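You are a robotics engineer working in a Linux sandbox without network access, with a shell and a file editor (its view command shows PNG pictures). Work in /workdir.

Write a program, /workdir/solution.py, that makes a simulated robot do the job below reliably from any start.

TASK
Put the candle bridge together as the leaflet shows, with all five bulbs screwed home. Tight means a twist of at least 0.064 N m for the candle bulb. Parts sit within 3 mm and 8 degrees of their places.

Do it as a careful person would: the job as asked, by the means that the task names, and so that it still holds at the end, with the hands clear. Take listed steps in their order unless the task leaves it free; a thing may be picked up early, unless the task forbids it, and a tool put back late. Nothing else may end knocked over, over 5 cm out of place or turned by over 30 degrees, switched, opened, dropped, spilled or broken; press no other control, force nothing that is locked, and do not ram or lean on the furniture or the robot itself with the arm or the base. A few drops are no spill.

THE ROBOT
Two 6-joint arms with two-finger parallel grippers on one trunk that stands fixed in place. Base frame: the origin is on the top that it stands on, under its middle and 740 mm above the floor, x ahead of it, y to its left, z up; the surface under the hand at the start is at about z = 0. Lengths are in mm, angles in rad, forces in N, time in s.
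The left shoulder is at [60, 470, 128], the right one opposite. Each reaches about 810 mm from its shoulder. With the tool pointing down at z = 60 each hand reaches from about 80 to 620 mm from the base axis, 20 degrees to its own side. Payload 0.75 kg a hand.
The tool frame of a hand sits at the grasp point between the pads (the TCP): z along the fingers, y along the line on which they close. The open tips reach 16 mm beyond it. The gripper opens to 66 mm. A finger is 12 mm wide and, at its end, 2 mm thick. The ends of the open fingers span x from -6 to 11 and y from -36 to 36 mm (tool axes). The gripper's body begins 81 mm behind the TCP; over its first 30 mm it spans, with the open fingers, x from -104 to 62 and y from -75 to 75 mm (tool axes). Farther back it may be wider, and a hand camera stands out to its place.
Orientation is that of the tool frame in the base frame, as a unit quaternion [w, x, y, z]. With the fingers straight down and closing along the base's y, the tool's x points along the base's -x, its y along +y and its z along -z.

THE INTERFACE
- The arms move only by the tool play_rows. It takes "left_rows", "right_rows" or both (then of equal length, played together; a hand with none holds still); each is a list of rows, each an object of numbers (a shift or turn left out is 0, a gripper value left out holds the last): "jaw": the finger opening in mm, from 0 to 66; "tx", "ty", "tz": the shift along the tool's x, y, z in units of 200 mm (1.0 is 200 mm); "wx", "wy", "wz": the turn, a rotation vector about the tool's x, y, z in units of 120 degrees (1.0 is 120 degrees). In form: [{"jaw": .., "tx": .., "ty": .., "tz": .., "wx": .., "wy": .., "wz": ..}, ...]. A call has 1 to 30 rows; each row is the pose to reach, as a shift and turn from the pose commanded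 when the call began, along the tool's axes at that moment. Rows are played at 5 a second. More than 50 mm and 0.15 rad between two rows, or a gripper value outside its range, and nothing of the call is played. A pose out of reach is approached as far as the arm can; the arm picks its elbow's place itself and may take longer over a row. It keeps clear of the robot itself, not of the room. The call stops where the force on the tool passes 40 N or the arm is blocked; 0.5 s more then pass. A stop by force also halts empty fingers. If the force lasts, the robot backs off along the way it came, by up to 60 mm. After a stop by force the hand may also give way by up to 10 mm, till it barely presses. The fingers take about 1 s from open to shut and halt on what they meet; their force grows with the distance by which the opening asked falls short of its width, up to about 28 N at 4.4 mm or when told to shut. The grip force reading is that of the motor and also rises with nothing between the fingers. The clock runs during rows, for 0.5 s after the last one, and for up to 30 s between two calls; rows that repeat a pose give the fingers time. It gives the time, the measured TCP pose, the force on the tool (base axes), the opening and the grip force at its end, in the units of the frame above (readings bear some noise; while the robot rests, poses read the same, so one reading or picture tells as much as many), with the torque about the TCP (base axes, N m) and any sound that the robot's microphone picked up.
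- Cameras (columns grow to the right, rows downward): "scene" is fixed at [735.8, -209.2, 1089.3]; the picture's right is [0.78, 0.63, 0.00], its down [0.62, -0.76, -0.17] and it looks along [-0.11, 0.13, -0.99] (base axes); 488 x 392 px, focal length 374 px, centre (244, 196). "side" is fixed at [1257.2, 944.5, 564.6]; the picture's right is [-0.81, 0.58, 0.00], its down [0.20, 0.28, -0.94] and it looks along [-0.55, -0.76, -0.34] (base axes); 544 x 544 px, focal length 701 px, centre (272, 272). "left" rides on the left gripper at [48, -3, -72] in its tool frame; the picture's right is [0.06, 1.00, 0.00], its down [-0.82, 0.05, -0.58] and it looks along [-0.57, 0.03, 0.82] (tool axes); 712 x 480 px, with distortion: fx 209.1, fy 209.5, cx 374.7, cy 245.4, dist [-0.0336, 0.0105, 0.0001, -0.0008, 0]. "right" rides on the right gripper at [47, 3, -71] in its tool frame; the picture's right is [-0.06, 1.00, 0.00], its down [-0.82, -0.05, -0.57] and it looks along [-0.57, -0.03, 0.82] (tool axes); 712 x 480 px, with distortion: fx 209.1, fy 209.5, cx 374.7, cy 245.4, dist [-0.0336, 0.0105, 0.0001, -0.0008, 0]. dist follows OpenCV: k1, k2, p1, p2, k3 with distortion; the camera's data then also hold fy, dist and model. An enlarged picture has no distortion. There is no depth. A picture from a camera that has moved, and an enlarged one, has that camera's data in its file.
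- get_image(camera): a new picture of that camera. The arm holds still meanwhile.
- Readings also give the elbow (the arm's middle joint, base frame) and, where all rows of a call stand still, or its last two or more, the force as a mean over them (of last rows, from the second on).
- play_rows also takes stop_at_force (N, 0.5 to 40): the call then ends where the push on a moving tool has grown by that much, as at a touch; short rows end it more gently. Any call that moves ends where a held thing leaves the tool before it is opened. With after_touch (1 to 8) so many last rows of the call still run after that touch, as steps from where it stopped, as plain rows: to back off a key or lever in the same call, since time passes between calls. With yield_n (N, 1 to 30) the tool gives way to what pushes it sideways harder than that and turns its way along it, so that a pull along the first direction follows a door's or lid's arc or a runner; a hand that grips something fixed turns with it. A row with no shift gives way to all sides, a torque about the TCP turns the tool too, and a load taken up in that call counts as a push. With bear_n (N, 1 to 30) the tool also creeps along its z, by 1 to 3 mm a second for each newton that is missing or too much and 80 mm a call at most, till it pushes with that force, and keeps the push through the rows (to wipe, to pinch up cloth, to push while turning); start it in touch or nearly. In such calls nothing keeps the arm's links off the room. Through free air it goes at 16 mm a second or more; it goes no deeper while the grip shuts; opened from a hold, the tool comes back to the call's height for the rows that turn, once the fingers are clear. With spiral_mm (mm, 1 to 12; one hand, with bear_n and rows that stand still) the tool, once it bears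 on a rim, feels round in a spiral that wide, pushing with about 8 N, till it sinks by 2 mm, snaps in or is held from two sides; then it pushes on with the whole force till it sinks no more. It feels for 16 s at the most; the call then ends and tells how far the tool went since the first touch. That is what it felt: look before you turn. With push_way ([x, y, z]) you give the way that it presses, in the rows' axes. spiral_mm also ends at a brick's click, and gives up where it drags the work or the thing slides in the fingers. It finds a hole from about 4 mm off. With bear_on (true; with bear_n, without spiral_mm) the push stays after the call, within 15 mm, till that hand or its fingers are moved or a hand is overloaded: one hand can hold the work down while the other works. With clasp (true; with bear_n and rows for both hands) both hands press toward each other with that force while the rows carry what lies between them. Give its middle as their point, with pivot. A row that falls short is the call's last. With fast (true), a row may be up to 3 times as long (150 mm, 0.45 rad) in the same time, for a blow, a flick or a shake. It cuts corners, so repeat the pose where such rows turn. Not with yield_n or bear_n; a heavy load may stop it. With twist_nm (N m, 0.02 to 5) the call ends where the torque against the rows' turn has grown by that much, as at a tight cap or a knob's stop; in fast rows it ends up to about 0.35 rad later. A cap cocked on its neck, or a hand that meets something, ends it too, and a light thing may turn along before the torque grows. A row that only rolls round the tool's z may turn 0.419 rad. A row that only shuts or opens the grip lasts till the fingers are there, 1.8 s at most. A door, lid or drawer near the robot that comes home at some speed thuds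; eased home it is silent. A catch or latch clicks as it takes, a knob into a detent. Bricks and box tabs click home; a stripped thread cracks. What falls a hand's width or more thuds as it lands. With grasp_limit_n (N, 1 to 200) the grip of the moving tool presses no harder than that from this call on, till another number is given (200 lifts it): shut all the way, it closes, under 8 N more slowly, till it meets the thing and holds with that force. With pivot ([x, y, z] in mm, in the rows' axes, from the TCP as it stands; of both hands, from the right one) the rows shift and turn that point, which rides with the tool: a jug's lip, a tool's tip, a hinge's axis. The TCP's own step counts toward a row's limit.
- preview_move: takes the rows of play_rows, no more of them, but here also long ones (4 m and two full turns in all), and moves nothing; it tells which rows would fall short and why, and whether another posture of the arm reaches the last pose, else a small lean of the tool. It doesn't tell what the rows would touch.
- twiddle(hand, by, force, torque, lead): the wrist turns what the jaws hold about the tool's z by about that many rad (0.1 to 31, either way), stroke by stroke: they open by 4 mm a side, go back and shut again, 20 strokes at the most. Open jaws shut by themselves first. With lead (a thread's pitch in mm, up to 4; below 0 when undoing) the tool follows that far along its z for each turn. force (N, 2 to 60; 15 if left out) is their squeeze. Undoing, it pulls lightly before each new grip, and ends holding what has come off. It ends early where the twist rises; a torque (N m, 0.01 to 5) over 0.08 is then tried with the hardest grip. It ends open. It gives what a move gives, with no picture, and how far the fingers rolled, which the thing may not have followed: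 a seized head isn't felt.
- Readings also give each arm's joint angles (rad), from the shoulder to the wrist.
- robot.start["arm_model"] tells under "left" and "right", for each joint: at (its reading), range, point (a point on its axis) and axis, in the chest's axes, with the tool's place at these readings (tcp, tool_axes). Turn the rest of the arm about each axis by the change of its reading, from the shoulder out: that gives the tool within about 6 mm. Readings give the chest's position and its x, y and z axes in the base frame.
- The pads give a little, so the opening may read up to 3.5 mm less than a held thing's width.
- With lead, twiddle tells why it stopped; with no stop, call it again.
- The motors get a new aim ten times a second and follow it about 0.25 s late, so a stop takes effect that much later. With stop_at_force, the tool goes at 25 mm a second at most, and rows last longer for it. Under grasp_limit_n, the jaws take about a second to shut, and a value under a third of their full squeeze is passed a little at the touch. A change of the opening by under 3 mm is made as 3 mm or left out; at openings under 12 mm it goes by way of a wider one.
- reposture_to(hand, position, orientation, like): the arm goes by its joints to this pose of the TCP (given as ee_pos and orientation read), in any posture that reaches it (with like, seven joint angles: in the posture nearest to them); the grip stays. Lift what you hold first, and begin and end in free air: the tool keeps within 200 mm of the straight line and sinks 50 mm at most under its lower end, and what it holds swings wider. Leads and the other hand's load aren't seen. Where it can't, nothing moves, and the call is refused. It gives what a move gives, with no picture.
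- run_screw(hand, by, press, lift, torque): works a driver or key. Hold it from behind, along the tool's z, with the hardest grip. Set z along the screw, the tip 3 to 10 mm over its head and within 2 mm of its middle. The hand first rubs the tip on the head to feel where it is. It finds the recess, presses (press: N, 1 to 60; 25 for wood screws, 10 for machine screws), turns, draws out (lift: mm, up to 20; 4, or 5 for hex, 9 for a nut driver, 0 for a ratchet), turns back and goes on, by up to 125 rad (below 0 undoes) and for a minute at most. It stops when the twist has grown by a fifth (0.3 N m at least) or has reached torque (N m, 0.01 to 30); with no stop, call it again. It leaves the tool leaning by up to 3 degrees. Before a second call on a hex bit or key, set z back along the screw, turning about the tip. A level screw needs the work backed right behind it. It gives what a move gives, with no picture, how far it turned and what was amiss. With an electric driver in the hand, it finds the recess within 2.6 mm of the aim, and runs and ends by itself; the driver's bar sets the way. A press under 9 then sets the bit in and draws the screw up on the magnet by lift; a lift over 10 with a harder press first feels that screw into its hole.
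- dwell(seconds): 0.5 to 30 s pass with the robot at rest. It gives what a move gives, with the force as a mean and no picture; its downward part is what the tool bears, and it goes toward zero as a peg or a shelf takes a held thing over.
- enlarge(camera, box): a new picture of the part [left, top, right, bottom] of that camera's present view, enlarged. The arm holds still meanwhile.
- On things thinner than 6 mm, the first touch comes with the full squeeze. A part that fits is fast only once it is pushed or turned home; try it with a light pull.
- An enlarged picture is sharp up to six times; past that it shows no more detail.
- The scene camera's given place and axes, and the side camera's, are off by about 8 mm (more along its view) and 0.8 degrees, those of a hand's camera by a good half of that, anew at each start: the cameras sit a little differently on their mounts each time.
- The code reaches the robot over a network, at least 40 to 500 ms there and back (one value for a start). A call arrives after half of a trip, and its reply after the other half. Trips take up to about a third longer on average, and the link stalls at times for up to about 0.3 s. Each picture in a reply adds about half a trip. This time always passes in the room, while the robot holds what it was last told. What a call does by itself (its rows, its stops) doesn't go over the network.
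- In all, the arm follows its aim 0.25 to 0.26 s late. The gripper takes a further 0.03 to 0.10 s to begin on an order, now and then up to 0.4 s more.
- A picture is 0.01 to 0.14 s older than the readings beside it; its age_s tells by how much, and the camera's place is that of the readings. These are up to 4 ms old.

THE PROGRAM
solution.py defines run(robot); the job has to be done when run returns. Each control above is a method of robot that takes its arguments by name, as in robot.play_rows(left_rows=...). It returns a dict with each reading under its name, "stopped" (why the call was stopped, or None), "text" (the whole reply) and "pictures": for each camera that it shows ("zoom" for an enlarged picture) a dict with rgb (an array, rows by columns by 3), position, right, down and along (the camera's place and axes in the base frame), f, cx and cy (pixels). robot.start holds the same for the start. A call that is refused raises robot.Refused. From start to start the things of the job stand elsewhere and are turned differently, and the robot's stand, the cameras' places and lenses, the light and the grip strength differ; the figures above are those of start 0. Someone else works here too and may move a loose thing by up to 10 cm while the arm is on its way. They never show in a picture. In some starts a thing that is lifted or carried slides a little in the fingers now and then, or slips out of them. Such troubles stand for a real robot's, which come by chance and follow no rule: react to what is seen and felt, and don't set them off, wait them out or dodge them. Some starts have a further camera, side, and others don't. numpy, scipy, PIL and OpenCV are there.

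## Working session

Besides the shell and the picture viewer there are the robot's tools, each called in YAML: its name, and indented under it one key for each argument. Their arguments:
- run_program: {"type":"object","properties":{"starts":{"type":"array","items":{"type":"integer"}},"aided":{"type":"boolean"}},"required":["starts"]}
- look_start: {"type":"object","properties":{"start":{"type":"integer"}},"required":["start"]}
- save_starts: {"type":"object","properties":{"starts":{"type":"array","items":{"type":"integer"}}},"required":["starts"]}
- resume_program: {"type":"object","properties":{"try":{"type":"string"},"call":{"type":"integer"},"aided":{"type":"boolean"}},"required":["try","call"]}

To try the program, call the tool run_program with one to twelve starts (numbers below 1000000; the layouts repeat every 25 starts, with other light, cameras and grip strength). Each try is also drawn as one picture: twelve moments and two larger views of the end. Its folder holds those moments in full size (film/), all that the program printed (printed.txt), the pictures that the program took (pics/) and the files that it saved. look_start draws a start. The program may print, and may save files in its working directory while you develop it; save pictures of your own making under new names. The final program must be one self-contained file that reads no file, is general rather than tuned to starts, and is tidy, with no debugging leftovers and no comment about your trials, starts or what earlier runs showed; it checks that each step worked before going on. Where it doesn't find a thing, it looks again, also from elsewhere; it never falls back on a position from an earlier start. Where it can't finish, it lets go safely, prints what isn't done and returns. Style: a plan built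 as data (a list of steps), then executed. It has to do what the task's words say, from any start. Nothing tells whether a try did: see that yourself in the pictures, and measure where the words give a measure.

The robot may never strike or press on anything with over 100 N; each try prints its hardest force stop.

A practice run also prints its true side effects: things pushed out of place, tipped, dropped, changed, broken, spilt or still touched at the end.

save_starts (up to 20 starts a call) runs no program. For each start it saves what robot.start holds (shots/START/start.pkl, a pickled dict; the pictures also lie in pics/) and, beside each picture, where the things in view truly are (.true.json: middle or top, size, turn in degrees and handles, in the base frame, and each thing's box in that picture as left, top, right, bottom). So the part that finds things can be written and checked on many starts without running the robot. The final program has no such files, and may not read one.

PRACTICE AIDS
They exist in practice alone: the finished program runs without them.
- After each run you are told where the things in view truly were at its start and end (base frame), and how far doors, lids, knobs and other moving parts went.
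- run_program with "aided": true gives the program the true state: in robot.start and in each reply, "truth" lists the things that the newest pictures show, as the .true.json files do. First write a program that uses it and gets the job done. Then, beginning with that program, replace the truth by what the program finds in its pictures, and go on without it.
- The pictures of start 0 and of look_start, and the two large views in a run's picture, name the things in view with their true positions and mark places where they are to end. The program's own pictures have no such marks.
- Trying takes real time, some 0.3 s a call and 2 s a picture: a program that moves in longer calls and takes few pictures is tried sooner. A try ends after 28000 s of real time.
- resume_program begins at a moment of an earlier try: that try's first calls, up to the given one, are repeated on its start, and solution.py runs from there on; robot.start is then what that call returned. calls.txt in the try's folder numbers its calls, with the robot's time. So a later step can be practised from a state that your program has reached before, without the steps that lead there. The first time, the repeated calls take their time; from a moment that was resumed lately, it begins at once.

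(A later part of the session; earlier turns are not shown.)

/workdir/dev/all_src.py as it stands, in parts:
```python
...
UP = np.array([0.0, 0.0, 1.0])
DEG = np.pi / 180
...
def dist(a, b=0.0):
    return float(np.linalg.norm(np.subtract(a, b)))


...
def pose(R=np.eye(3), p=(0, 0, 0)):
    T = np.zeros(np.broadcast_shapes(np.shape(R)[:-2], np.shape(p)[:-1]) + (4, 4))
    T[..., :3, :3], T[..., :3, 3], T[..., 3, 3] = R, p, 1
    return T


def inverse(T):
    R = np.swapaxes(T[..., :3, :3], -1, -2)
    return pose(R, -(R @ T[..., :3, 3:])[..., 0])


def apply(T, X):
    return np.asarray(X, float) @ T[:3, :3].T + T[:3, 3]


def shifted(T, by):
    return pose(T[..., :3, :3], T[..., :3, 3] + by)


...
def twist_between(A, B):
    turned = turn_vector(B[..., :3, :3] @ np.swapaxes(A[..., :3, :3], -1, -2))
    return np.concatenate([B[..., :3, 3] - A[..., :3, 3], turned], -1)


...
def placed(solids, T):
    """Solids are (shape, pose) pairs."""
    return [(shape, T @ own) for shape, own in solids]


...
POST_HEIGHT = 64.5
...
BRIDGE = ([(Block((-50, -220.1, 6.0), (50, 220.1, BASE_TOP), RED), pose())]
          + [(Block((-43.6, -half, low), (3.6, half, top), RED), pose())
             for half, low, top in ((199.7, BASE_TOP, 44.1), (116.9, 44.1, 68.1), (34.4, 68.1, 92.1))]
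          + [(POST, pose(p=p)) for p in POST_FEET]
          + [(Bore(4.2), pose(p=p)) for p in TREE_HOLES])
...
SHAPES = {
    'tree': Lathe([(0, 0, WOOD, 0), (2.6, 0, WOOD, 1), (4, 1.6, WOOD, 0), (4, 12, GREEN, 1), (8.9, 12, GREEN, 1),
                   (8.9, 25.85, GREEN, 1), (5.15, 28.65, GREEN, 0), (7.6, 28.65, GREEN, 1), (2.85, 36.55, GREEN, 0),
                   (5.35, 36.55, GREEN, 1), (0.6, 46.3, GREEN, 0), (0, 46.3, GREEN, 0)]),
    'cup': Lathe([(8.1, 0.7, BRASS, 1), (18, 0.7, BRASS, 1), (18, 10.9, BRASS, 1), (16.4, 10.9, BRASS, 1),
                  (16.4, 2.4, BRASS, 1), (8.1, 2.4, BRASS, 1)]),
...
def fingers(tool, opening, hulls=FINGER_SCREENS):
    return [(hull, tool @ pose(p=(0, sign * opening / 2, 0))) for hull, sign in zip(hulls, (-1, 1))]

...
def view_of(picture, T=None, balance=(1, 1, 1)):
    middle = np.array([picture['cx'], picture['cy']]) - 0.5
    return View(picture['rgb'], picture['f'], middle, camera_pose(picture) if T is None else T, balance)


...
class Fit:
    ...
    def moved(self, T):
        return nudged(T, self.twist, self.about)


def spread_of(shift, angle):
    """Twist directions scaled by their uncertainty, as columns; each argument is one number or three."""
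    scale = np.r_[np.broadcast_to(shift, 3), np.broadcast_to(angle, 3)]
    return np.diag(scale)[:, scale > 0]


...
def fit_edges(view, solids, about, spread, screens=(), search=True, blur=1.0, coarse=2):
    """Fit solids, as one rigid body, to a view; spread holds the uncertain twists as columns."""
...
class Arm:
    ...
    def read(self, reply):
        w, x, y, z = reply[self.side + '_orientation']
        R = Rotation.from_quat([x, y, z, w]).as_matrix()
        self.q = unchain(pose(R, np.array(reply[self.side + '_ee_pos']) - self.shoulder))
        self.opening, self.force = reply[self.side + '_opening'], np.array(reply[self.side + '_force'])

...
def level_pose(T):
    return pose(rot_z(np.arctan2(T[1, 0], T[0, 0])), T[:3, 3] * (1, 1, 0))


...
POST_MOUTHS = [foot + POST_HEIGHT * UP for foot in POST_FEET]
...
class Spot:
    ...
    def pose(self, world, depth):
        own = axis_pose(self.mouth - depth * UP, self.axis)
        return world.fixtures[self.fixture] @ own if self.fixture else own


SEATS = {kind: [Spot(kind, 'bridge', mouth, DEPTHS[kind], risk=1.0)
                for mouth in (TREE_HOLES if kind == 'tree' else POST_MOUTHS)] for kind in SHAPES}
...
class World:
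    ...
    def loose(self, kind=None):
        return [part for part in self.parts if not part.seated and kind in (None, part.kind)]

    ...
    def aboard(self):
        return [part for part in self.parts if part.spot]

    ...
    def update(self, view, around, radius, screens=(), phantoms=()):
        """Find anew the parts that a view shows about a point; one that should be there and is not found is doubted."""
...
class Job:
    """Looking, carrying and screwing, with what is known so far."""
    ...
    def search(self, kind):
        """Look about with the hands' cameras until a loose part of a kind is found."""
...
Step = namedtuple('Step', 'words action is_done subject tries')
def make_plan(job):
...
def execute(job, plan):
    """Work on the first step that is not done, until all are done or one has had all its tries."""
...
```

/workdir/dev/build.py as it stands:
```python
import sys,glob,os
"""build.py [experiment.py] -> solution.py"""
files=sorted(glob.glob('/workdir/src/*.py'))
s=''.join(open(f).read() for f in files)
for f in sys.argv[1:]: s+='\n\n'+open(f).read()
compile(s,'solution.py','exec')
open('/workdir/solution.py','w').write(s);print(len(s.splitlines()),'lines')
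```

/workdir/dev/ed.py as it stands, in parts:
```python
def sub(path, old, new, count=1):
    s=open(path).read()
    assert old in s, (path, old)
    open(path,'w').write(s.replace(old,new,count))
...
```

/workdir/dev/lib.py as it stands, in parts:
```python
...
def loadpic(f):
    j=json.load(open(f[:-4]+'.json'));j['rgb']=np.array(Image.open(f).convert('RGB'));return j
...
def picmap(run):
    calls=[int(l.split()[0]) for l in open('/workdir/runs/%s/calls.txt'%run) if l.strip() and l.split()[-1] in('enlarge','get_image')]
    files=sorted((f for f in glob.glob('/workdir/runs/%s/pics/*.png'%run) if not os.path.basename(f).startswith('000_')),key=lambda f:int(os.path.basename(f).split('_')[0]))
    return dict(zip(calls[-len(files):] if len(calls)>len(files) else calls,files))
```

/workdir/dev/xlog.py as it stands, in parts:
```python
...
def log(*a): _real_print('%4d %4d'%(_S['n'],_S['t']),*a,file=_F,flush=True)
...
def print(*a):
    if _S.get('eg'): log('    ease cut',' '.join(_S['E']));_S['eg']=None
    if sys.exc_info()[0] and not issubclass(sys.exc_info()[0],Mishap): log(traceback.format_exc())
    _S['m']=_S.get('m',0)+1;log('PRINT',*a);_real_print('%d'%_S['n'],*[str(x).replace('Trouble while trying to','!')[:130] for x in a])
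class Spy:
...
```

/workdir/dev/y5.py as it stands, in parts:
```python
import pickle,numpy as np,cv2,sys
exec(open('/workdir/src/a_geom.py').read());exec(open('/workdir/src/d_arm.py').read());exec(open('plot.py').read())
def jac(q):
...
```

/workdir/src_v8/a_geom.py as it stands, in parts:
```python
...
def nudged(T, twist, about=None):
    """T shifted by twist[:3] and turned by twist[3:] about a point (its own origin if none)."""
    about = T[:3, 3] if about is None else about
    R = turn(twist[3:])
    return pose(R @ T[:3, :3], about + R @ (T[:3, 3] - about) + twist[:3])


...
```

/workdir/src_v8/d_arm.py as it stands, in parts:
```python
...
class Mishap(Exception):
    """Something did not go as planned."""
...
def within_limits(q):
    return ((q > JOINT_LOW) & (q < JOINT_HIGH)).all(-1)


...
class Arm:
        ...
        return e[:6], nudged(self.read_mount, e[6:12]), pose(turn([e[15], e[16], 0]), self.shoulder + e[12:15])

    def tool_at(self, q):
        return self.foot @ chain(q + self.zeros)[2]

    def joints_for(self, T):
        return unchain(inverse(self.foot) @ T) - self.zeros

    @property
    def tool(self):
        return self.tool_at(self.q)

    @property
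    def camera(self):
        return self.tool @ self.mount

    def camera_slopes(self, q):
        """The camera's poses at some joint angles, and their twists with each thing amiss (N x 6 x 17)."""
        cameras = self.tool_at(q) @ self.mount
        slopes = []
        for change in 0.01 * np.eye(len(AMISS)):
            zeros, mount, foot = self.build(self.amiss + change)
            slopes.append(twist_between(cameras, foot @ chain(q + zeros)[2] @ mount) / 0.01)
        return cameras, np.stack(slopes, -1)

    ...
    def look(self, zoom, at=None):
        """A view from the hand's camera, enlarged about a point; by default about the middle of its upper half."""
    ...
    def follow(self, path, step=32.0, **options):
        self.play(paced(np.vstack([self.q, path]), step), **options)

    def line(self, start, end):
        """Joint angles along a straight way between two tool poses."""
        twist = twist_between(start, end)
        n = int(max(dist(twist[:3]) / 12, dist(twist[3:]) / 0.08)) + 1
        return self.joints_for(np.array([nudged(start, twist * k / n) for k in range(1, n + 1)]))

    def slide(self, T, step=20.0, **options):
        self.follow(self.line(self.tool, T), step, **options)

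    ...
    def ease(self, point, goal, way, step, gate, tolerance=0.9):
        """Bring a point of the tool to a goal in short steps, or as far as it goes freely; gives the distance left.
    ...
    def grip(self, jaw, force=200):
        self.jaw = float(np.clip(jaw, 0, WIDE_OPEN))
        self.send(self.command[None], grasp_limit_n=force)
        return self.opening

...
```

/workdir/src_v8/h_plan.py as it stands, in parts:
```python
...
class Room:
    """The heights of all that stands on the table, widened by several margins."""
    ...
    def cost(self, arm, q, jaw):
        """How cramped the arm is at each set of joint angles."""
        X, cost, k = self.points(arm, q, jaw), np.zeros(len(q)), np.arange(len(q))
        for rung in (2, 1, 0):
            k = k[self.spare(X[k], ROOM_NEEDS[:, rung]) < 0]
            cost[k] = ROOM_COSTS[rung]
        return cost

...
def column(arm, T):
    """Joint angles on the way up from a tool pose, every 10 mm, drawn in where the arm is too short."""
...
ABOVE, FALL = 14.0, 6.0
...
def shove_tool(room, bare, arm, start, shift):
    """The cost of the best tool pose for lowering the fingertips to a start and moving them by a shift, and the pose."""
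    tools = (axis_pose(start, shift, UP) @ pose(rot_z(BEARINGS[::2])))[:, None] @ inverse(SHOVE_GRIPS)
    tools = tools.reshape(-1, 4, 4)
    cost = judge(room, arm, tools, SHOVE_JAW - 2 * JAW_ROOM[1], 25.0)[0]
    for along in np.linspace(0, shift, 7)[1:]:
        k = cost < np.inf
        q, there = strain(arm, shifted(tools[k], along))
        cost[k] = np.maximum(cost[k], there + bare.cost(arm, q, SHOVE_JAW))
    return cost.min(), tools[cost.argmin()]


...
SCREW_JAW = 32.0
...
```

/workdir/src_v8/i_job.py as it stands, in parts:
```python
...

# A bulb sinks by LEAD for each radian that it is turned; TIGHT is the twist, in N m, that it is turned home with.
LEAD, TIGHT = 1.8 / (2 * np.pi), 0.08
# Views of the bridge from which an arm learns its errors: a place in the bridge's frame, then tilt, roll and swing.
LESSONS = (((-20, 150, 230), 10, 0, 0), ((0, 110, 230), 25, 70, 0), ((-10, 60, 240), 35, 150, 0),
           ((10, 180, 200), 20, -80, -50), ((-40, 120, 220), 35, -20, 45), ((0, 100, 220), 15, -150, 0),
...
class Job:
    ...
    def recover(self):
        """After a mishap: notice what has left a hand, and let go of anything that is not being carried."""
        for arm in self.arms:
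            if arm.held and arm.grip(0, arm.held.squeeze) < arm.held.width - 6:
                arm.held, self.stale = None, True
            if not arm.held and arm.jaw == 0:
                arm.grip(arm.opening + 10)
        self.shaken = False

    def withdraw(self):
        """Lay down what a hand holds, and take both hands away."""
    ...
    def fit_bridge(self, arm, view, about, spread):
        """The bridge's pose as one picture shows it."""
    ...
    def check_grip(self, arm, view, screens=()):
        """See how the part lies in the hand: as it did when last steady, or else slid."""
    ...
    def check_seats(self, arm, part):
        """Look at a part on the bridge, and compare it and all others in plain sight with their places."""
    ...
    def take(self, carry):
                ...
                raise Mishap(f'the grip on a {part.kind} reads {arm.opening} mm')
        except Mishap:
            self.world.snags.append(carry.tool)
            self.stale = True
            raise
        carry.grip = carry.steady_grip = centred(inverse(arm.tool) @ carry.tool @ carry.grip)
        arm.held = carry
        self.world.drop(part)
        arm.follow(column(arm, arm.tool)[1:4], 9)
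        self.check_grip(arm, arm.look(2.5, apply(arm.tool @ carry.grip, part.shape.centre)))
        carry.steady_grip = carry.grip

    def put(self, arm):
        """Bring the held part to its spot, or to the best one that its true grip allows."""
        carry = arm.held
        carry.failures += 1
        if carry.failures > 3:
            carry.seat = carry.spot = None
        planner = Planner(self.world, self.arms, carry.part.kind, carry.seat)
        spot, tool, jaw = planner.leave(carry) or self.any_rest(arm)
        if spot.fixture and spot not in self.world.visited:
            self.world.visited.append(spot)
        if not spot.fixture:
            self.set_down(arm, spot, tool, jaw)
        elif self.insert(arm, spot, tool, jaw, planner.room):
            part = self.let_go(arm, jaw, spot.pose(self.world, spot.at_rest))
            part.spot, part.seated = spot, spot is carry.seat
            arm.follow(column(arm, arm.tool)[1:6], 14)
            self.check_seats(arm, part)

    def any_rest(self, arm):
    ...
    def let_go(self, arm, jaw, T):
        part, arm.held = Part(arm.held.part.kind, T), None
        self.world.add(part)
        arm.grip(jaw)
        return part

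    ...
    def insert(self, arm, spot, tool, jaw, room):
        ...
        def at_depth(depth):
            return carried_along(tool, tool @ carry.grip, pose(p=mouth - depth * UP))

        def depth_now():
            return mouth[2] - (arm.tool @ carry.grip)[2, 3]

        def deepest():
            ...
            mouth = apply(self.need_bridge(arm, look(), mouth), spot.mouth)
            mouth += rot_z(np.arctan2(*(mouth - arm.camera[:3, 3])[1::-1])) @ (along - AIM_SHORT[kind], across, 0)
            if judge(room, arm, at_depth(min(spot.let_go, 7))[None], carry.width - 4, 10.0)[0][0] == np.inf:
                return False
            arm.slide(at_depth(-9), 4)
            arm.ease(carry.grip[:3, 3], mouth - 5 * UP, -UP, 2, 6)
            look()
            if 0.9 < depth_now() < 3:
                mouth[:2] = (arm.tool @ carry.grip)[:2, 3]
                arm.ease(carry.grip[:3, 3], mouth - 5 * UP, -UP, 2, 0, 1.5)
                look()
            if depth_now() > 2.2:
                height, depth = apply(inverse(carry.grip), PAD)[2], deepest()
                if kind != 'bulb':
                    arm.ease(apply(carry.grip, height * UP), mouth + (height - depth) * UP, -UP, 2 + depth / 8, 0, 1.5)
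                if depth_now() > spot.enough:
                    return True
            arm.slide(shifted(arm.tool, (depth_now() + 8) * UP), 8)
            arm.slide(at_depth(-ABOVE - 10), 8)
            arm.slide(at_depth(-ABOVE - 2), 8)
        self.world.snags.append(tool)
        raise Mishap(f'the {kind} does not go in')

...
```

```bash
cd /workdir/dev; cat > k2.py <<'EOF'
from lib import *
run='044_start410'
V=pickle.load(open('../runs/%s/views.pkl'%run,'rb'));P=picmap(run)
B=[v for v in V if v['tag']=='bridge' and v['n']==925][-1]['pose']
for n in (927,937,941,945):
    v=[v for v in V if v['n']==n][0];p=loadpic(P[n]);view=view_of(p,v['T'],v['balance'])
    g=[v for v in V if v['n']==n and v['tag'] in('check_grip','pinpoint')][0]
    print(n,'cam',v['T'][:3,3],'bulb foot',g['pose'][:3,3],'mouth',apply(B,POST_MOUTHS[2]))
    parts=[(SHAPES['sleeve'],B@pose(p=m-(POST_HEIGHT-1.7)*UP)) for m in POST_MOUTHS]+[(SHAPES['cup'],B@pose(p=m-(POST_HEIGHT+.7)*UP)) for m in POST_MOUTHS]
    if 'tool' in g:
      m=apply(B,POST_MOUTHS[2])
      for T0 in (B,shifted(B,g['pose'][:3,3]+4*UP-m)):
        T=T0
        for s in (True,True,False):
            ch=T@inverse(B)
            f=fit_edges(view,placed(BRIDGE,T),m,spread_of(3,0.04),fingers(g['tool'],g['opening'])+[(SHAPES['bulb'],g['pose'])]+placed(parts,ch),s);T=f.moved(T)
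        print('   ',f.count,round(f.found,2),round(f.least,2),apply(T,POST_MOUTHS[2])-m,twist_between(B,T)[3:]/DEG)
EOF
python3 k2.py
```

```text
927 cam [ 350.24 -109.73  269.16] bulb foot [400.69 -54.84 153.27] mouth [401.35 -53.81 156.91]
937 cam [ 345.88 -111.97  249.23] bulb foot [395.23 -58.08 170.  ] mouth [401.35 -53.81 156.91]
    468 0.74 0.25 [-7.65 -1.   11.89] [-0.2   0.48  0.79]
    475 0.78 0.38 [-5.95 -2.52 16.27] [-0.88  1.65  0.64]
941 cam [ 333.19 -200.96  294.89] bulb foot [ 385.04 -151.36  211.11] mouth [401.35 -53.81 156.91]
    775 0.54 0.21 [-8.7  -1.97  6.95] [-0.3   6.4   5.39]
    883 0.78 0.5 [-15.23 -96.24  57.08] [-0.92  1.17  5.31]
945 cam [ 334.49 -200.65  316.71] bulb foot [ 385.3  -150.8   232.46] mouth [401.35 -53.81 156.91]
    754 0.54 0.22 [-0.12 -5.83 -1.34] [-0.59  9.58  5.38]
    903 0.76 0.55 [-14.49 -95.58  78.37] [-1.17  2.41  5.32]
```

```bash
cd /workdir/dev; cat > k3.py <<'EOF'
from lib import *
import re
for d in sorted(glob.glob('../runs/036_*')+glob.glob('../runs/044_*')):
    run=d[8:];L=open(d+'/log.txt').read().split('\n');V=None
    for i,l in enumerate(L):
        if re.search(r'TAKE (left|right) bulb \[ *[-0-9.]+ +[-0-9.]+ +1[0-9][0-9]',l):
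            if V is None: V=pickle.load(open(d+'/views.pkl','rb'));P=picmap(run)
            n0=int(l.split()[0])
            g=[v for v in V if v['n']>n0 and v['tag']=='check_grip'][0]
            pin=[v for v in V if v['n']<g['n'] and v['tag']=='pinpoint'][-1]
            B=level_pose([v for v in V if v['tag']=='bridge' and v['n']<g['n']][-1]['pose'])
            k=np.argmin([dist(apply(B,m),pin['pose'][:3,3]) for m in POST_MOUTHS]);m=apply(B,POST_MOUTHS[k])
            view=view_of(loadpic(P[g['n']]),g['T'],g['balance'])
            parts=[(SHAPES['sleeve'],B@pose(p=m_-(POST_HEIGHT-1.7)*UP)) for m_ in POST_MOUTHS]+[(SHAPES['cup'],B@pose(p=m_-(POST_HEIGHT+.7)*UP)) for m_ in POST_MOUTHS]
            out=[]
            for sp in (spread_of((3,3,8),0.02),spread_of((4,4,12),0.03)):
                T=B
                for s in (True,False):
                    ch=T@inverse(B)
                    f=fit_edges(view,placed(BRIDGE,T),m,sp,fingers(g['tool'],g['opening'])+[(SHAPES['bulb'],g['pose'])]+placed(parts,ch),s);T=f.moved(T)
                out.append('n%d f%.2f l%.2f %s'%(f.count,f.found,f.least,apply(T,POST_MOUTHS[k])-m))
            print(run,k,'rise',g['pose'][:3,3]-pin['pose'][:3,3],*out)
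EOF
python3 k3.py
```

```text
036_start312 3 rise [ 0.65  0.04 27.17] n34 f0.60 l0.48 [-0.14  0.53  0.44] n33 f0.62 l0.49 [-0.23  0.64  0.43]
036_start313 1 rise [-0.87 -0.44 30.86] n504 f0.84 l0.61 [-0.84 -0.34  1.01] n501 f0.84 l0.62 [-0.83 -0.33  0.98]
036_start315 3 rise [-1.23  3.06 27.51] n32 f0.67 l0.53 [-3.42  1.02  2.  ] n33 f0.67 l0.56 [-4.57 -0.15  2.54]
036_start315 2 rise [-0.62  0.36 30.6 ] n393 f0.74 l0.61 [-0.83 -1.23  1.84] n393 f0.74 l0.62 [-0.77 -1.18  1.74]
036_start316 2 rise [ 0.87  0.81 29.5 ] n190 f0.64 l0.49 [ 0.43 -0.05  0.06] n191 f0.63 l0.48 [ 0.42 -0.06  0.06]
036_start317 2 rise [-0.11  0.63 26.82] n229 f0.61 l0.42 [ 0.15  0.08 -0.82] n227 f0.61 l0.38 [ 0.23  0.18 -0.88]
036_start318 3 rise [ 1.16 -0.32 26.32] n47 f0.63 l0.33 [-0.66  1.18 -0.41] n47 f0.68 l0.49 [-0.71 -0.2   0.7 ]
036_start321 3 rise [ 0.37 -0.14 24.3 ] n33 f0.66 l0.53 [-2.57  1.23  0.52] n39 f0.58 l0.20 [-4.36  3.    1.68]
036_start321 3 rise [-1.01  1.02 24.82] n34 f0.69 l0.52 [-2.4  0.2  2.2] n33 f0.68 l0.52 [-2.62  0.92  3.73]
036_start323 4 rise [-0.01 -3.38 13.59] n97 f0.77 l0.57 [2.59 4.91 7.35] n97 f0.73 l0.41 [ 2.22  0.26 10.49]
036_start323 3 rise [-1.89  2.89 29.39] n261 f0.72 l0.65 [-4.55 -1.87  1.46] n261 f0.73 l0.66 [-4.52 -1.84  1.41]
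044_start402 3 rise [ 0.5  -0.35 31.6 ] n231 f0.72 l0.58 [-0.36 -0.36  0.78] n231 f0.72 l0.58 [-0.39 -0.39  0.84]
044_start402 2 rise [-0.42 -0.09 26.33] n415 f0.77 l0.65 [-0.3  -0.81  0.76] n415 f0.77 l0.66 [-0.29 -0.81  0.76]
044_start404 3 rise [-0.69 -0.57 25.43] n263 f0.68 l0.59 [-5.87 -2.36  1.42] n259 f0.70 l0.63 [-5.86 -2.35  1.4 ]
044_start405 2 rise [-0.43 -0.61 26.96] n145 f0.70 l0.57 [-0.18  0.49  0.26] n145 f0.71 l0.58 [-0.13  0.55  0.19]
044_start407 3 rise [-1.41  2.   26.32] n282 f0.77 l0.66 [-4.33 -2.01  1.  ] n282 f0.77 l0.66 [-4.33 -2.01  1.  ]
044_start409 4 rise [ 1.72 -0.99 24.6 ] n0 f0.00 l0.00 [0. 0. 0.] n0 f0.00 l0.00 [0. 0. 0.]
044_start409 4 rise [ 3.07 -1.56 25.73] n0 f0.00 l0.00 [0. 0. 0.] n0 f0.00 l0.00 [0. 0. 0.]
044_start410 3 rise [-1.71  2.07 27.1 ] n116 f0.63 l0.47 [-4.54 -0.68 -0.66] n117 f0.66 l0.52 [-3.87 -0.78 -0.08]
044_start410 2 rise [-5.46 -3.24 16.73] n480 f0.79 l0.50 [-5.34 -3.62 17.14] n480 f0.79 l0.47 [-5.36 -3.57 17.09]
044_start411 4 rise [-3.07  2.02 27.41] n41 f0.68 l0.54 [-2.1   4.7  -6.35] n44 f0.66 l0.49 [-6.64 -2.76  2.34]
```

```bash
cd /workdir/src; cat > /tmp/e.py <<'EOF'
exec(open('/workdir/dev/ed.py').read())
sub('h_plan.py','"""The cost of the best tool pose for lowering the fingertips to a start and moving them by a shift, and the pose."""','"""The best tool pose for lowering the fingertips to a start and moving them by a shift, after its cost."""')
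sub('i_job.py','''            if not arm.held and arm.jaw == 0:
                arm.grip(arm.opening + 10)
''','''            if not arm.held and arm.jaw == 0:
                arm.grip(arm.opening + 10)
            if self.socket_of(arm):
                self.lift(arm)
''')
sub('i_job.py','''        arm.follow(column(arm, arm.tool)[1:4], 9)
        self.check_grip(arm, arm.look(2.5, apply(arm.tool @ carry.grip, part.shape.centre)))
        carry.steady_grip = carry.grip
''','''        self.lift(arm)
        self.check_grip(arm, arm.look(2.5, apply(arm.tool @ carry.grip, part.shape.centre)))
        carry.steady_grip = carry.grip

    def socket_of(self, arm):
        """The socket that a held bulb is in, if any."""
        seats = SEATS['bulb'] if arm.held and arm.held.part.kind == 'bulb' else ()
        return next((seat for seat in seats if dist(arm.load_foot, seat.pose(self.world, 5)[:3, 3]) < 5), None)

    def lift(self, arm):
        """Lift the held part by 30 mm. A bulb in a socket is turned back first; if its thread holds, it stays there."""
        socket, foot = self.socket_of(arm), arm.load_foot
        if socket:
            turned = arm.line(arm.tool, nudged(arm.tool, np.r_[UP, UNSCREW * UP], foot))
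            if within_limits(turned).all() and Room(self.world).cost(arm, turned, arm.opening).max() < np.inf:
                arm.follow(turned, 9)
        arm.follow(column(arm, arm.tool)[1:4], 9)
        if socket:
            bridge, _ = self.fit_bridge(arm, arm.look(1.5, foot), foot, spread_of((3, 3, 8), 0.02))
            if arm.load_foot[2] < apply(bridge, socket.mouth)[2] + 14:
                arm.ease(arm.held.grip[:3, 3], foot, -UP, 3, 6)
                self.leave_at(arm, socket, SCREW_JAW, True)
                raise Mishap('the thread of a socket holds the bulb, so it is left there')
''')
sub('i_job.py','''            part = self.let_go(arm, jaw, spot.pose(self.world, spot.at_rest))
            part.spot, part.seated = spot, spot is carry.seat
            arm.follow(column(arm, arm.tool)[1:6], 14)
            self.check_seats(arm, part)
''','''            self.leave_at(arm, spot, jaw, spot is carry.seat)

    def leave_at(self, arm, spot, jaw, for_good):
        part = self.let_go(arm, jaw, spot.pose(self.world, spot.at_rest))
        part.spot, part.seated = spot, for_good
        arm.follow(column(arm, arm.tool)[1:6], 14)
        self.check_seats(arm, part)
''')
sub('i_job.py','''            return mouth[2] - (arm.tool @ carry.grip)[2, 3]
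''','''            return mouth[2] - arm.load_foot[2]
''')
sub('i_job.py','''                mouth[:2] = (arm.tool @ carry.grip)[:2, 3]
''','''                mouth[:2] = arm.load_foot[:2]
''')
sub('i_job.py','''            arm.slide(shifted(arm.tool, (depth_now() + 8) * UP), 8)
            arm.slide(at_depth(-ABOVE - 10), 8)
''','''            self.lift(arm)
''')
sub('i_job.py','''# A bulb sinks by LEAD for each radian that it is turned; TIGHT is the twist, in N m, that it is turned home with.
LEAD, TIGHT = 1.8 / (2 * np.pi), 0.08
''','''# A bulb sinks by LEAD for each radian that it is turned; TIGHT is the twist, in N m, that it is turned home with.
# A turn back by UNSCREW frees one that only stands in a socket from the start of the thread.
LEAD, TIGHT, UNSCREW = 1.8 / (2 * np.pi), 0.08, 0.25
''')
sub('d_arm.py','''    def camera_slopes(self, q):''','''    @property
    def load_foot(self):
        return (self.tool @ self.held.grip)[:3, 3]

    def camera_slopes(self, q):''')
EOF
python3 /tmp/e.py; cd ../dev; python3 lint.py; grep -n "def nudged" -A8 ../src/a_geom.py; cat xjolt.py | head -60
```

```text
unused arg hides eye
unused arg outline eye
82:def nudged(T, twist, about=None):
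83-    """T shifted by twist[:3] and turned by twist[3:] about a point (its own origin if none)."""
84-    about = T[:3, 3] if about is None else about
85-    R = turn(twist[3:])
86-    return pose(R @ T[:3, :3], about + R @ (T[:3, 3] - about) + twist[:3])
87-
88-
89-def twist_between(A, B):
90-    turned = turn_vector(B[..., :3, :3] @ np.swapaxes(A[..., :3, :3], -1, -2))
np.set_printoptions(precision=1,suppress=True,linewidth=200)
def run(robot):
    if 'left' not in robot.start.get('pictures',{}):
        robot.start=dict(robot.start,pictures=robot.get_image(camera='left')['pictures'])
    arm=Arm(robot,'left');arm.jaw=0.0;F=open('log.txt','w');S={}
    def state():
        p=robot.enlarge(camera='scene',box=[200,100,420,277]);tr=p.get('truth',[])
        T=sorted([t for t in tr if t['name']=='wooden tree'],key=lambda t:t['centre'][1])
        b=[t for t in tr if t['name']=='candle bulb' and t['centre'][2]>100];br=[t for t in tr if t['name']=='candle bridge']
        return np.array([t['yaw'] for t in T]),[t['tilt'] for t in T],b[0] if b else None,br[0]
    G=grip_pose(18,55);foot=G[:3,3]
    R=Rotation.from_quat([0.484,0.737,-0.234,0.41]).as_matrix();T0=pose(R,(432.9,-163.7,136.8))
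    rd=arm.read
    def read(r): rd(r);S['g']=r['left_gripper_force']
    arm.read=read;sd=arm.send
    def send(c,**k):
        sd(c,**k)
        if S.get('on') and apply(arm.tool,foot)[2]<apply(T0,foot)[2]+4.5:
            y,tl,b,br=state();d=(y-S['y']+180)%360-180 if len(y)==len(S['y']) else 'n?';S['y']=y
            print('    ',apply(arm.tool,foot)-apply(T0,foot),arm.force,'g',S['g'],'z%d t%d'%(b['centre'][2],b['tilt']),d,file=F,flush=True)
    arm.send=send
    rng=np.random.default_rng(SEED)
    for k,sq in enumerate(SQS):
        try:
            S['on']=0;arm.grip(0,12)
            arm.slide(shifted(arm.tool,10*UP),6);arm.slide(shifted(T0,14*UP),6)
            y0,_,b,br=state();S['y']=y0
            sock=apply(pose(rot_z((br['yaw']-90)*DEG),(*br['centre'][:2],0)),(-20,-165,0))
            err=np.r_[np.array(b['centre'][:2])-sock[:2],0]
            off=np.r_[rng.uniform(-1,1,2),0]
            goal=apply(arm.tool,foot)-err+off;goal[2]=apply(T0,foot)[2]-0.8
            arm.grip(0,sq);print(k,sq,file=F);S['on']=1
            left=arm.ease(foot,goal,-UP,2,6);stop=''
        except Stopped as e: stop='STOP';left=-9
        S['on']=0;y1,tl,b1,br1=state()
        d=(y1-y0+180)%360-180 if len(y1)==len(y0) else 'n?'
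        print(k,'sq',sq,S['g'],'up z%d t%d'%(b['centre'][2],b['tilt']),'left %.1f'%left,'z%d t%d'%(b1['centre'][2],b1['tilt']),d,tl if any(tl) else '',np.array(br1['centre'][:2])-br['centre'][:2],arm.opening,stop)
SEED,SQS=2,[4]*10+[18]*6
```

```bash
cd /workdir/dev; cat > xhand.py <<'EOF'
_la=Job.leave_at;_X=dict(pre=0)
def leave_at(job,arm,spot,jaw,good):
    if sys._getframe(1).f_code.co_name=='put' and _X['pre']:
        arm.grip(0,18);arm.follow(arm.line(arm.tool,nudged(arm.tool,np.r_[-0.5*UP,-_X['pre']*UP],arm.load_foot)),9)
    _la(job,arm,spot,jaw,good)
Job.leave_at=leave_at
_li=Job.lift
def lift(job,arm):
    s,f=job.socket_of(arm),arm.load_foot;fo=arm.follow;R=[]
    def follow(*a,**k): fo(*a,**k);arm.held and R.append(arm.load_foot-f)
    arm.follow=follow;B=job.world.fixtures['bridge']
    try: _li(job,arm);ok='free'
    except Mishap as e: ok='CAUGHT';raise
    finally:
        del arm.follow
        if s: _X['out'].append('%s/%s/%d:%d%s'%(_X['was'],UNSCREW,len(R),R[-1][2],'' if ok=='free' else '!'));log('LIFT',_X['out'][-1],R)
Job.lift=lift
def run(robot):
    global UNSCREW,print
    job=Job(Spy(robot));plan=make_plan(job)[:4];execute(job,plan);_X.update(out=[],was=0)
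    rng=np.random.default_rng(int(abs(robot.start['left_ee_pos'][0])*10))
    try:
      for k in range(9):
        here=[p.spot for p in job.world.aboard()]
        seat=[s for s in (SEATS['bulb'][j] for j in ((2,3,1),(3,1,2),(1,2,3))[k%3]) if s not in here][0]
        _X['was']=_X['pre'];_X['pre']=float(rng.choice([0,0.1,0.25]));UNSCREW=float(rng.choice([0.001,0.25]))
        def fill(seat):
            global UNSCREW
            for p in job.world.aboard():
                if p.seated: p.seated=False;UNSCREW=0.25
            for p in job.world.loose('bulb'): p.failures=0 if p.spot or not job.world.aboard() else 50
            job.fill(seat)
        execute(job,plan+[Step('put',fill,job.is_filled,(seat,),10)]);_S['m']=0
      execute(job,[Step('w',job.withdraw,job.is_withdrawn,(),3)])
    except BaseException: log(traceback.format_exc());_real_print('EXC')
    _real_print(*_X['out']);pickle.dump(_V,open('views.pkl','wb'))
_p0=print
def print(*a): _S['m']=_S.get('m',0)+1;log('PRINT',*a)
EOF
python3 build.py xlog.py xhand.py
```

```text
2766 lines
```

run_program:
  starts: [410,404,407,402,411,405]

```text
start 410: the program ran to its end; ended at 663 s after 426 calls; force stops 0; side effects: none; picture: runs/045_start410/film.png
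truly, at the start (base frame, mm): candle bridge middle [410.0, -50.0, 79.0], turned 90.0 degrees; drip cup middle [607.0, -375.0, 18.0], turned 60.0 degrees; candle sleeve middle [614.0, -440.0, 42.0], turned 50.0 degrees; drip cup middle [529.0, -350.0, 18.0], turned 90.0 degrees; candle sleeve middle [529.0, -425.0, 42.0], turned 90.0 degrees; drip cup middle [470.0, -323.0, 18.0], turned -45.0 degrees; candle sleeve middle [462.0, -398.0, 42.0], turned 169.0 degrees; drip cup middle [409.0, -374.0, 18.0], turned -67.0 degrees; candle sleeve middle [385.0, -279.0, 28.0], turned 154.0 degrees; drip cup middle [347.0, -370.0, 18.0], turned -104.0 degrees; candle sleeve middle [257.0, -380.0, 10.0], turned -99.0 degrees; wooden tree middle [552.0, 273.0, 32.0], turned 93.0 degrees; wooden tree middle [488.0, 270.0, 32.0], turned 93.0 degrees; wooden tree middle [497.0, 159.0, 24.0], turned -79.0 degrees; wooden tree middle [360.0, 263.0, 32.0], turned 93.0 degrees; candle bulb middle [613.0, 231.0, 28.0], turned 3.0 degrees
truly, at the end (base frame, mm): candle bridge middle [407.0, -64.0, 79.0], turned 91.0 degrees; drip cup middle [607.0, -375.0, 18.0], turned 61.0 degrees; candle sleeve middle [614.0, -440.0, 42.0], turned 50.0 degrees; drip cup middle [529.0, -350.0, 18.0], turned 90.0 degrees; candle sleeve middle [529.0, -425.0, 42.0], turned 90.0 degrees; drip cup middle [470.0, -323.0, 18.0], turned -45.0 degrees; candle sleeve middle [462.0, -398.0, 42.0], turned 169.0 degrees; drip cup middle [409.0, -374.0, 18.0], turned -67.0 degrees; candle sleeve middle [385.0, -286.0, 35.0], turned 153.0 degrees; drip cup middle [347.0, -370.0, 18.0], turned -104.0 degrees; candle sleeve middle [257.0, -380.0, 10.0], turned -99.0 degrees; wooden tree middle [550.0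, 273.0, 32.0], turned 93.0 degrees; wooden tree middle [486.0, 269.0, 32.0], turned 93.0 degrees; wooden tree middle [497.0, 159.0, 24.0], turned -79.0 degrees; wooden tree middle [358.0, 263.0, 32.0], turned 93.0 degrees; candle bulb middle [388.0, -147.0, 157.0], turned -94.0 degrees
0.1/0.25/2:27 0.0/0.25/2:26 0.0/0.25/2:29 0.1/0.25/2:23 0.25/0.25/2:25 0.25/0.25/2:21 0.0/0.25/2:29 0.25/0.25/2:31

start 404: the program ran to its end; ended at 540 s after 416 calls; force stops 0; side effects: none; picture: runs/045_start404/film.png
truly, at the start (base frame, mm): candle bridge middle [432.0, -86.0, 79.0], turned 90.0 degrees; drip cup middle [690.0, -463.0, 12.0], turned -83.0 degrees; candle sleeve middle [636.0, -411.0, 42.0], turned -91.0 degrees; drip cup middle [579.0, -400.0, 18.0], turned 90.0 degrees; candle sleeve middle [574.0, -332.0, 30.0], turned -177.0 degrees; drip cup middle [523.0, -359.0, 18.0], turned 160.0 degrees; candle sleeve middle [539.0, -493.0, 42.0], turned 174.0 degrees; drip cup middle [451.0, -400.0, 18.0], turned 90.0 degrees; candle sleeve middle [453.0, -327.0, 23.0], turned 158.0 degrees; drip cup middle [313.0, -396.0, 6.0], turned -120.0 degrees; candle sleeve middle [365.0, -324.0, 10.0], turned 5.0 degrees; wooden tree middle [605.0, 203.0, 32.0], turned 88.0 degrees; wooden tree middle [565.0, 111.0, 24.0], turned -93.0 degrees; wooden tree middle [541.0, 144.0, 24.0], turned -6.0 degrees; wooden tree middle [413.0, 208.0, 32.0], turned 88.0 degrees; candle bulb middle [628.0, 111.0, 9.0], turned -5.0 degrees
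truly, at the end (base frame, mm): candle bridge middle [426.0, -91.0, 79.0], turned 92.0 degrees; drip cup middle [690.0, -463.0, 12.0], turned -83.0 degrees; candle sleeve middle [636.0, -411.0, 42.0], turned -91.0 degrees; drip cup middle [579.0, -400.0, 18.0], turned 90.0 degrees; candle sleeve middle [574.0, -332.0, 30.0], turned -177.0 degrees; drip cup middle [523.0, -359.0, 18.0], turned 160.0 degrees; candle sleeve middle [539.0, -493.0, 42.0], turned 174.0 degrees; drip cup middle [451.0, -400.0, 18.0], turned 90.0 degrees; candle sleeve middle [454.0, -327.0, 23.0], turned 161.0 degrees; drip cup middle [313.0, -396.0, 6.0], turned -120.0 degrees; candle sleeve middle [365.0, -324.0, 10.0], turned 5.0 degrees; wooden tree middle [605.0, 203.0, 32.0], turned 88.0 degrees; wooden tree middle [565.0, 111.0, 24.0], turned -93.0 degrees; wooden tree middle [541.0, 144.0, 24.0], turned -6.0 degrees; wooden tree middle [413.0, 208.0, 32.0], turned 88.0 degrees; candle bulb middle [628.0, 111.0, 9.0], turned -5.0 degrees
0.0/0.25/2:30 0.0/0.25/2:22 0.25/0.25/2:30 0.0/0.25/2:29 0.25/0.25/2:30 0.0/0.25/2:29 0.25/0.25/2:28 0.0/0.25/2:28

start 407: the program ran to its end; ended at 616 s after 393 calls; force stops 0; side effects: none; picture: runs/045_start407/film.png
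truly, at the start (base frame, mm): candle bridge middle [457.0, -106.0, 79.0], turned 92.0 degrees; drip cup middle [673.0, -417.0, 18.0], turned 8.0 degrees; candle sleeve middle [635.0, -500.0, 42.0], turned -73.0 degrees; drip cup middle [575.0, -359.0, 18.0], turned -158.0 degrees; candle sleeve middle [579.0, -475.0, 42.0], turned 90.0 degrees; drip cup middle [515.0, -400.0, 18.0], turned 90.0 degrees; candle sleeve middle [405.0, -490.0, 42.0], turned 55.0 degrees; drip cup middle [461.0, -383.0, 18.0], turned 179.0 degrees; candle sleeve middle [443.0, -448.0, 42.0], turned 39.0 degrees; drip cup middle [316.0, -376.0, 6.0], turned -68.0 degrees; candle sleeve middle [335.0, -470.0, 30.0], turned -78.0 degrees; wooden tree middle [599.0, 124.0, 24.0], turned 113.0 degrees; wooden tree middle [547.0, 209.0, 32.0], turned 89.0 degrees; wooden tree middle [546.0, 106.0, 24.0], turned 139.0 degrees; wooden tree middle [419.0, 211.0, 32.0], turned 89.0 degrees; candle bulb middle [682.0, 164.0, 28.0], turned -132.0 degrees
truly, at the end (base frame, mm): candle bridge middle [446.0, -116.0, 79.0], turned 93.0 degrees; drip cup middle [673.0, -417.0, 18.0], turned 8.0 degrees; candle sleeve middle [635.0, -500.0, 42.0], turned -73.0 degrees; drip cup middle [575.0, -359.0, 18.0], turned -158.0 degrees; candle sleeve middle [579.0, -475.0, 42.0], turned 90.0 degrees; drip cup middle [515.0, -400.0, 18.0], turned 90.0 degrees; candle sleeve middle [405.0, -490.0, 42.0], turned 55.0 degrees; drip cup middle [461.0, -383.0, 18.0], turned 179.0 degrees; candle sleeve middle [443.0, -448.0, 42.0], turned 39.0 degrees; drip cup middle [316.0, -376.0, 6.0], turned -68.0 degrees; candle sleeve middle [335.0, -470.0, 30.0], turned -78.0 degrees; wooden tree middle [599.0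, 124.0, 24.0], turned 113.0 degrees; wooden tree middle [547.0, 209.0, 32.0], turned 89.0 degrees; wooden tree middle [546.0, 106.0, 24.0], turned 139.0 degrees; wooden tree middle [419.0, 211.0, 32.0], turned 89.0 degrees; candle bulb middle [682.0, 164.0, 28.0], turned -132.0 degrees
0.0/0.25/2:29 0.25/0.25/2:26 0.1/0.25/2:31 0.1/0.25/2:30 0.25/0.25/2:26 0.0/0.25/2:30 0.0/0.25/2:31 0.0/0.25/2:29

start 402: the program ran to its end; ended at 574 s after 394 calls; force stops 0; side effects: none; picture: runs/045_start402/film.png
truly, at the start (base frame, mm): candle bridge middle [464.0, -81.0, 79.0], turned 91.0 degrees; drip cup middle [664.0, -350.0, 15.0], turned 67.0 degrees; candle sleeve middle [433.0, -504.0, 42.0], turned -160.0 degrees; drip cup middle [567.0, -415.0, 18.0], turned 111.0 degrees; candle sleeve middle [579.0, -475.0, 42.0], turned 90.0 degrees; drip cup middle [523.0, -357.0, 18.0], turned 85.0 degrees; candle sleeve middle [539.0, -493.0, 42.0], turned -126.0 degrees; drip cup middle [451.0, -400.0, 18.0], turned 90.0 degrees; candle sleeve middle [421.0, -455.0, 42.0], turned -113.0 degrees; drip cup middle [343.0, -333.0, 6.0], turned -168.0 degrees; candle sleeve middle [331.0, -465.0, 30.0], turned -100.0 degrees; wooden tree middle [611.0, 190.0, 32.0], turned 90.0 degrees; wooden tree middle [601.0, 115.0, 24.0], turned -70.0 degrees; wooden tree middle [483.0, 190.0, 32.0], turned 90.0 degrees; wooden tree middle [419.0, 190.0, 32.0], turned 90.0 degrees; candle bulb middle [482.0, 334.0, 9.0], turned 161.0 degrees
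truly, at the end (base frame, mm): candle bridge middle [460.0, -85.0, 79.0], turned 91.0 degrees; drip cup middle [664.0, -350.0, 15.0], turned 67.0 degrees; candle sleeve middle [433.0, -504.0, 42.0], turned -160.0 degrees; drip cup middle [567.0, -415.0, 18.0], turned 111.0 degrees; candle sleeve middle [579.0, -475.0, 42.0], turned 90.0 degrees; drip cup middle [523.0, -357.0, 18.0], turned 85.0 degrees; candle sleeve middle [539.0, -493.0, 42.0], turned -126.0 degrees; drip cup middle [451.0, -400.0, 18.0], turned 90.0 degrees; candle sleeve middle [421.0, -455.0, 42.0], turned -113.0 degrees; drip cup middle [343.0, -333.0, 6.0], turned -168.0 degrees; candle sleeve middle [331.0, -465.0, 30.0], turned -100.0 degrees; wooden tree middle [611.0, 190.0, 32.0], turned 90.0 degrees; wooden tree middle [601.0, 115.0, 24.0], turned -70.0 degrees; wooden tree middle [483.0, 190.0, 32.0], turned 90.0 degrees; wooden tree middle [419.0, 190.0, 32.0], turned 90.0 degrees; candle bulb middle [441.0, -168.0, 156.0], turned -26.0 degrees
0.1/0.25/2:26 0.1/0.25/2:36 0.1/0.25/2:32 0.25/0.25/2:27 0.0/0.25/2:29 0.0/0.25/2:29 0.0/0.25/2:29 0.25/0.25/2:34

start 411: the program ran to its end; ended at 566 s after 384 calls; force stops 0; side effects: none; picture: runs/045_start411/film.png
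truly, at the start (base frame, mm): candle bridge middle [388.0, -62.0, 79.0], turned 88.0 degrees; drip cup middle [629.0, -341.0, 15.0], turned 124.0 degrees; candle sleeve middle [610.0, -454.0, 42.0], turned -60.0 degrees; drip cup middle [529.0, -350.0, 18.0], turned 90.0 degrees; candle sleeve middle [529.0, -425.0, 42.0], turned 90.0 degrees; drip cup middle [465.0, -350.0, 18.0], turned 90.0 degrees; candle sleeve middle [486.0, -416.0, 42.0], turned 130.0 degrees; drip cup middle [395.0, -384.0, 18.0], turned 107.0 degrees; candle sleeve middle [448.0, -411.0, 42.0], turned 95.0 degrees; drip cup middle [267.0, -316.0, 6.0], turned -87.0 degrees; candle sleeve middle [333.0, -323.0, 42.0], turned 65.0 degrees; wooden tree middle [418.0, 181.0, 9.0], turned 1.0 degrees; wooden tree middle [519.0, 166.0, 24.0], turned 8.0 degrees; wooden tree middle [480.0, 170.0, 24.0], turned -152.0 degrees; wooden tree middle [369.0, 240.0, 32.0], turned 90.0 degrees; candle bulb middle [355.0, 381.0, 9.0], turned 8.0 degrees
truly, at the end (base frame, mm): candle bridge middle [383.0, -68.0, 79.0], turned 89.0 degrees; drip cup middle [629.0, -341.0, 15.0], turned 124.0 degrees; candle sleeve middle [610.0, -454.0, 42.0], turned -60.0 degrees; drip cup middle [529.0, -350.0, 18.0], turned 90.0 degrees; candle sleeve middle [529.0, -425.0, 42.0], turned 90.0 degrees; drip cup middle [465.0, -350.0, 18.0], turned 90.0 degrees; candle sleeve middle [486.0, -416.0, 42.0], turned 130.0 degrees; drip cup middle [395.0, -384.0, 18.0], turned 107.0 degrees; candle sleeve middle [448.0, -411.0, 42.0], turned 95.0 degrees; drip cup middle [267.0, -316.0, 6.0], turned -87.0 degrees; candle sleeve middle [333.0, -323.0, 42.0], turned 65.0 degrees; wooden tree middle [418.0, 181.0, 9.0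], turned 1.0 degrees; wooden tree middle [519.0, 166.0, 24.0], turned 8.0 degrees; wooden tree middle [480.0, 170.0, 24.0], turned -152.0 degrees; wooden tree middle [369.0, 240.0, 32.0], turned 90.0 degrees; candle bulb middle [355.0, 381.0, 9.0], turned 8.0 degrees
0.1/0.25/2:28 0.1/0.25/2:30 0.1/0.25/2:31 0.25/0.25/2:28 0.0/0.25/2:28 0.25/0.25/2:31 0.0/0.25/2:28 0.25/0.25/2:30

start 405: the program ran to its end; ended at 801 s after 448 calls; force stops 0; side effects: none; picture: runs/045_start405/film.png
truly, at the start (base frame, mm): candle bridge middle [451.0, 3.0, 79.0], turned 88.0 degrees; drip cup middle [603.0, -487.0, 6.0], turned -101.0 degrees; candle sleeve middle [493.0, -457.0, 10.0], turned 1.0 degrees; drip cup middle [579.0, -300.0, 18.0], turned 90.0 degrees; candle sleeve middle [577.0, -238.0, 30.0], turned 108.0 degrees; drip cup middle [515.0, -300.0, 18.0], turned 90.0 degrees; candle sleeve middle [431.0, -321.0, 42.0], turned -152.0 degrees; drip cup middle [459.0, -258.0, 18.0], turned -65.0 degrees; candle sleeve middle [530.0, -347.0, 42.0], turned -12.0 degrees; drip cup middle [307.0, -246.0, 6.0], turned -142.0 degrees; candle sleeve middle [369.0, -373.0, 42.0], turned -155.0 degrees; wooden tree middle [611.0, 290.0, 32.0], turned 90.0 degrees; wooden tree middle [501.0, 235.0, 17.0], turned -68.0 degrees; wooden tree middle [539.0, 240.0, 24.0], turned -160.0 degrees; wooden tree middle [419.0, 290.0, 32.0], turned 90.0 degrees; candle bulb middle [561.0, 406.0, 28.0], turned 123.0 degrees
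truly, at the end (base frame, mm): candle bridge middle [449.0, -8.0, 79.0], turned 88.0 degrees; drip cup middle [603.0, -487.0, 6.0], turned -101.0 degrees; candle sleeve middle [493.0, -457.0, 10.0], turned 1.0 degrees; drip cup middle [579.0, -300.0, 18.0], turned 90.0 degrees; candle sleeve middle [577.0, -238.0, 30.0], turned 108.0 degrees; drip cup middle [515.0, -300.0, 18.0], turned 90.0 degrees; candle sleeve middle [431.0, -321.0, 42.0], turned -152.0 degrees; drip cup middle [459.0, -258.0, 18.0], turned -65.0 degrees; candle sleeve middle [530.0, -347.0, 42.0], turned -12.0 degrees; drip cup middle [307.0, -246.0, 6.0], turned -142.0 degrees; candle sleeve middle [369.0, -373.0, 42.0], turned -155.0 degrees; wooden tree middle [611.0, 290.0, 32.0], turned 90.0 degrees; wooden tree middle [515.0, 229.0, 9.0], turned -156.0 degrees; wooden tree middle [678.0, 119.0, 9.0], turned -46.0 degrees; wooden tree middle [419.0, 290.0, 32.0], turned 90.0 degrees; candle bulb middle [561.0, 406.0, 28.0], turned 123.0 degrees
0.25/0.25/2:9! 0.1/0.25/2:25 0.0/0.25/2:29 0.1/0.25/2:26 0.0/0.25/2:23 0.1/0.25/2:30 0.0/0.25/2:27 0.0/0.25/2:28
```

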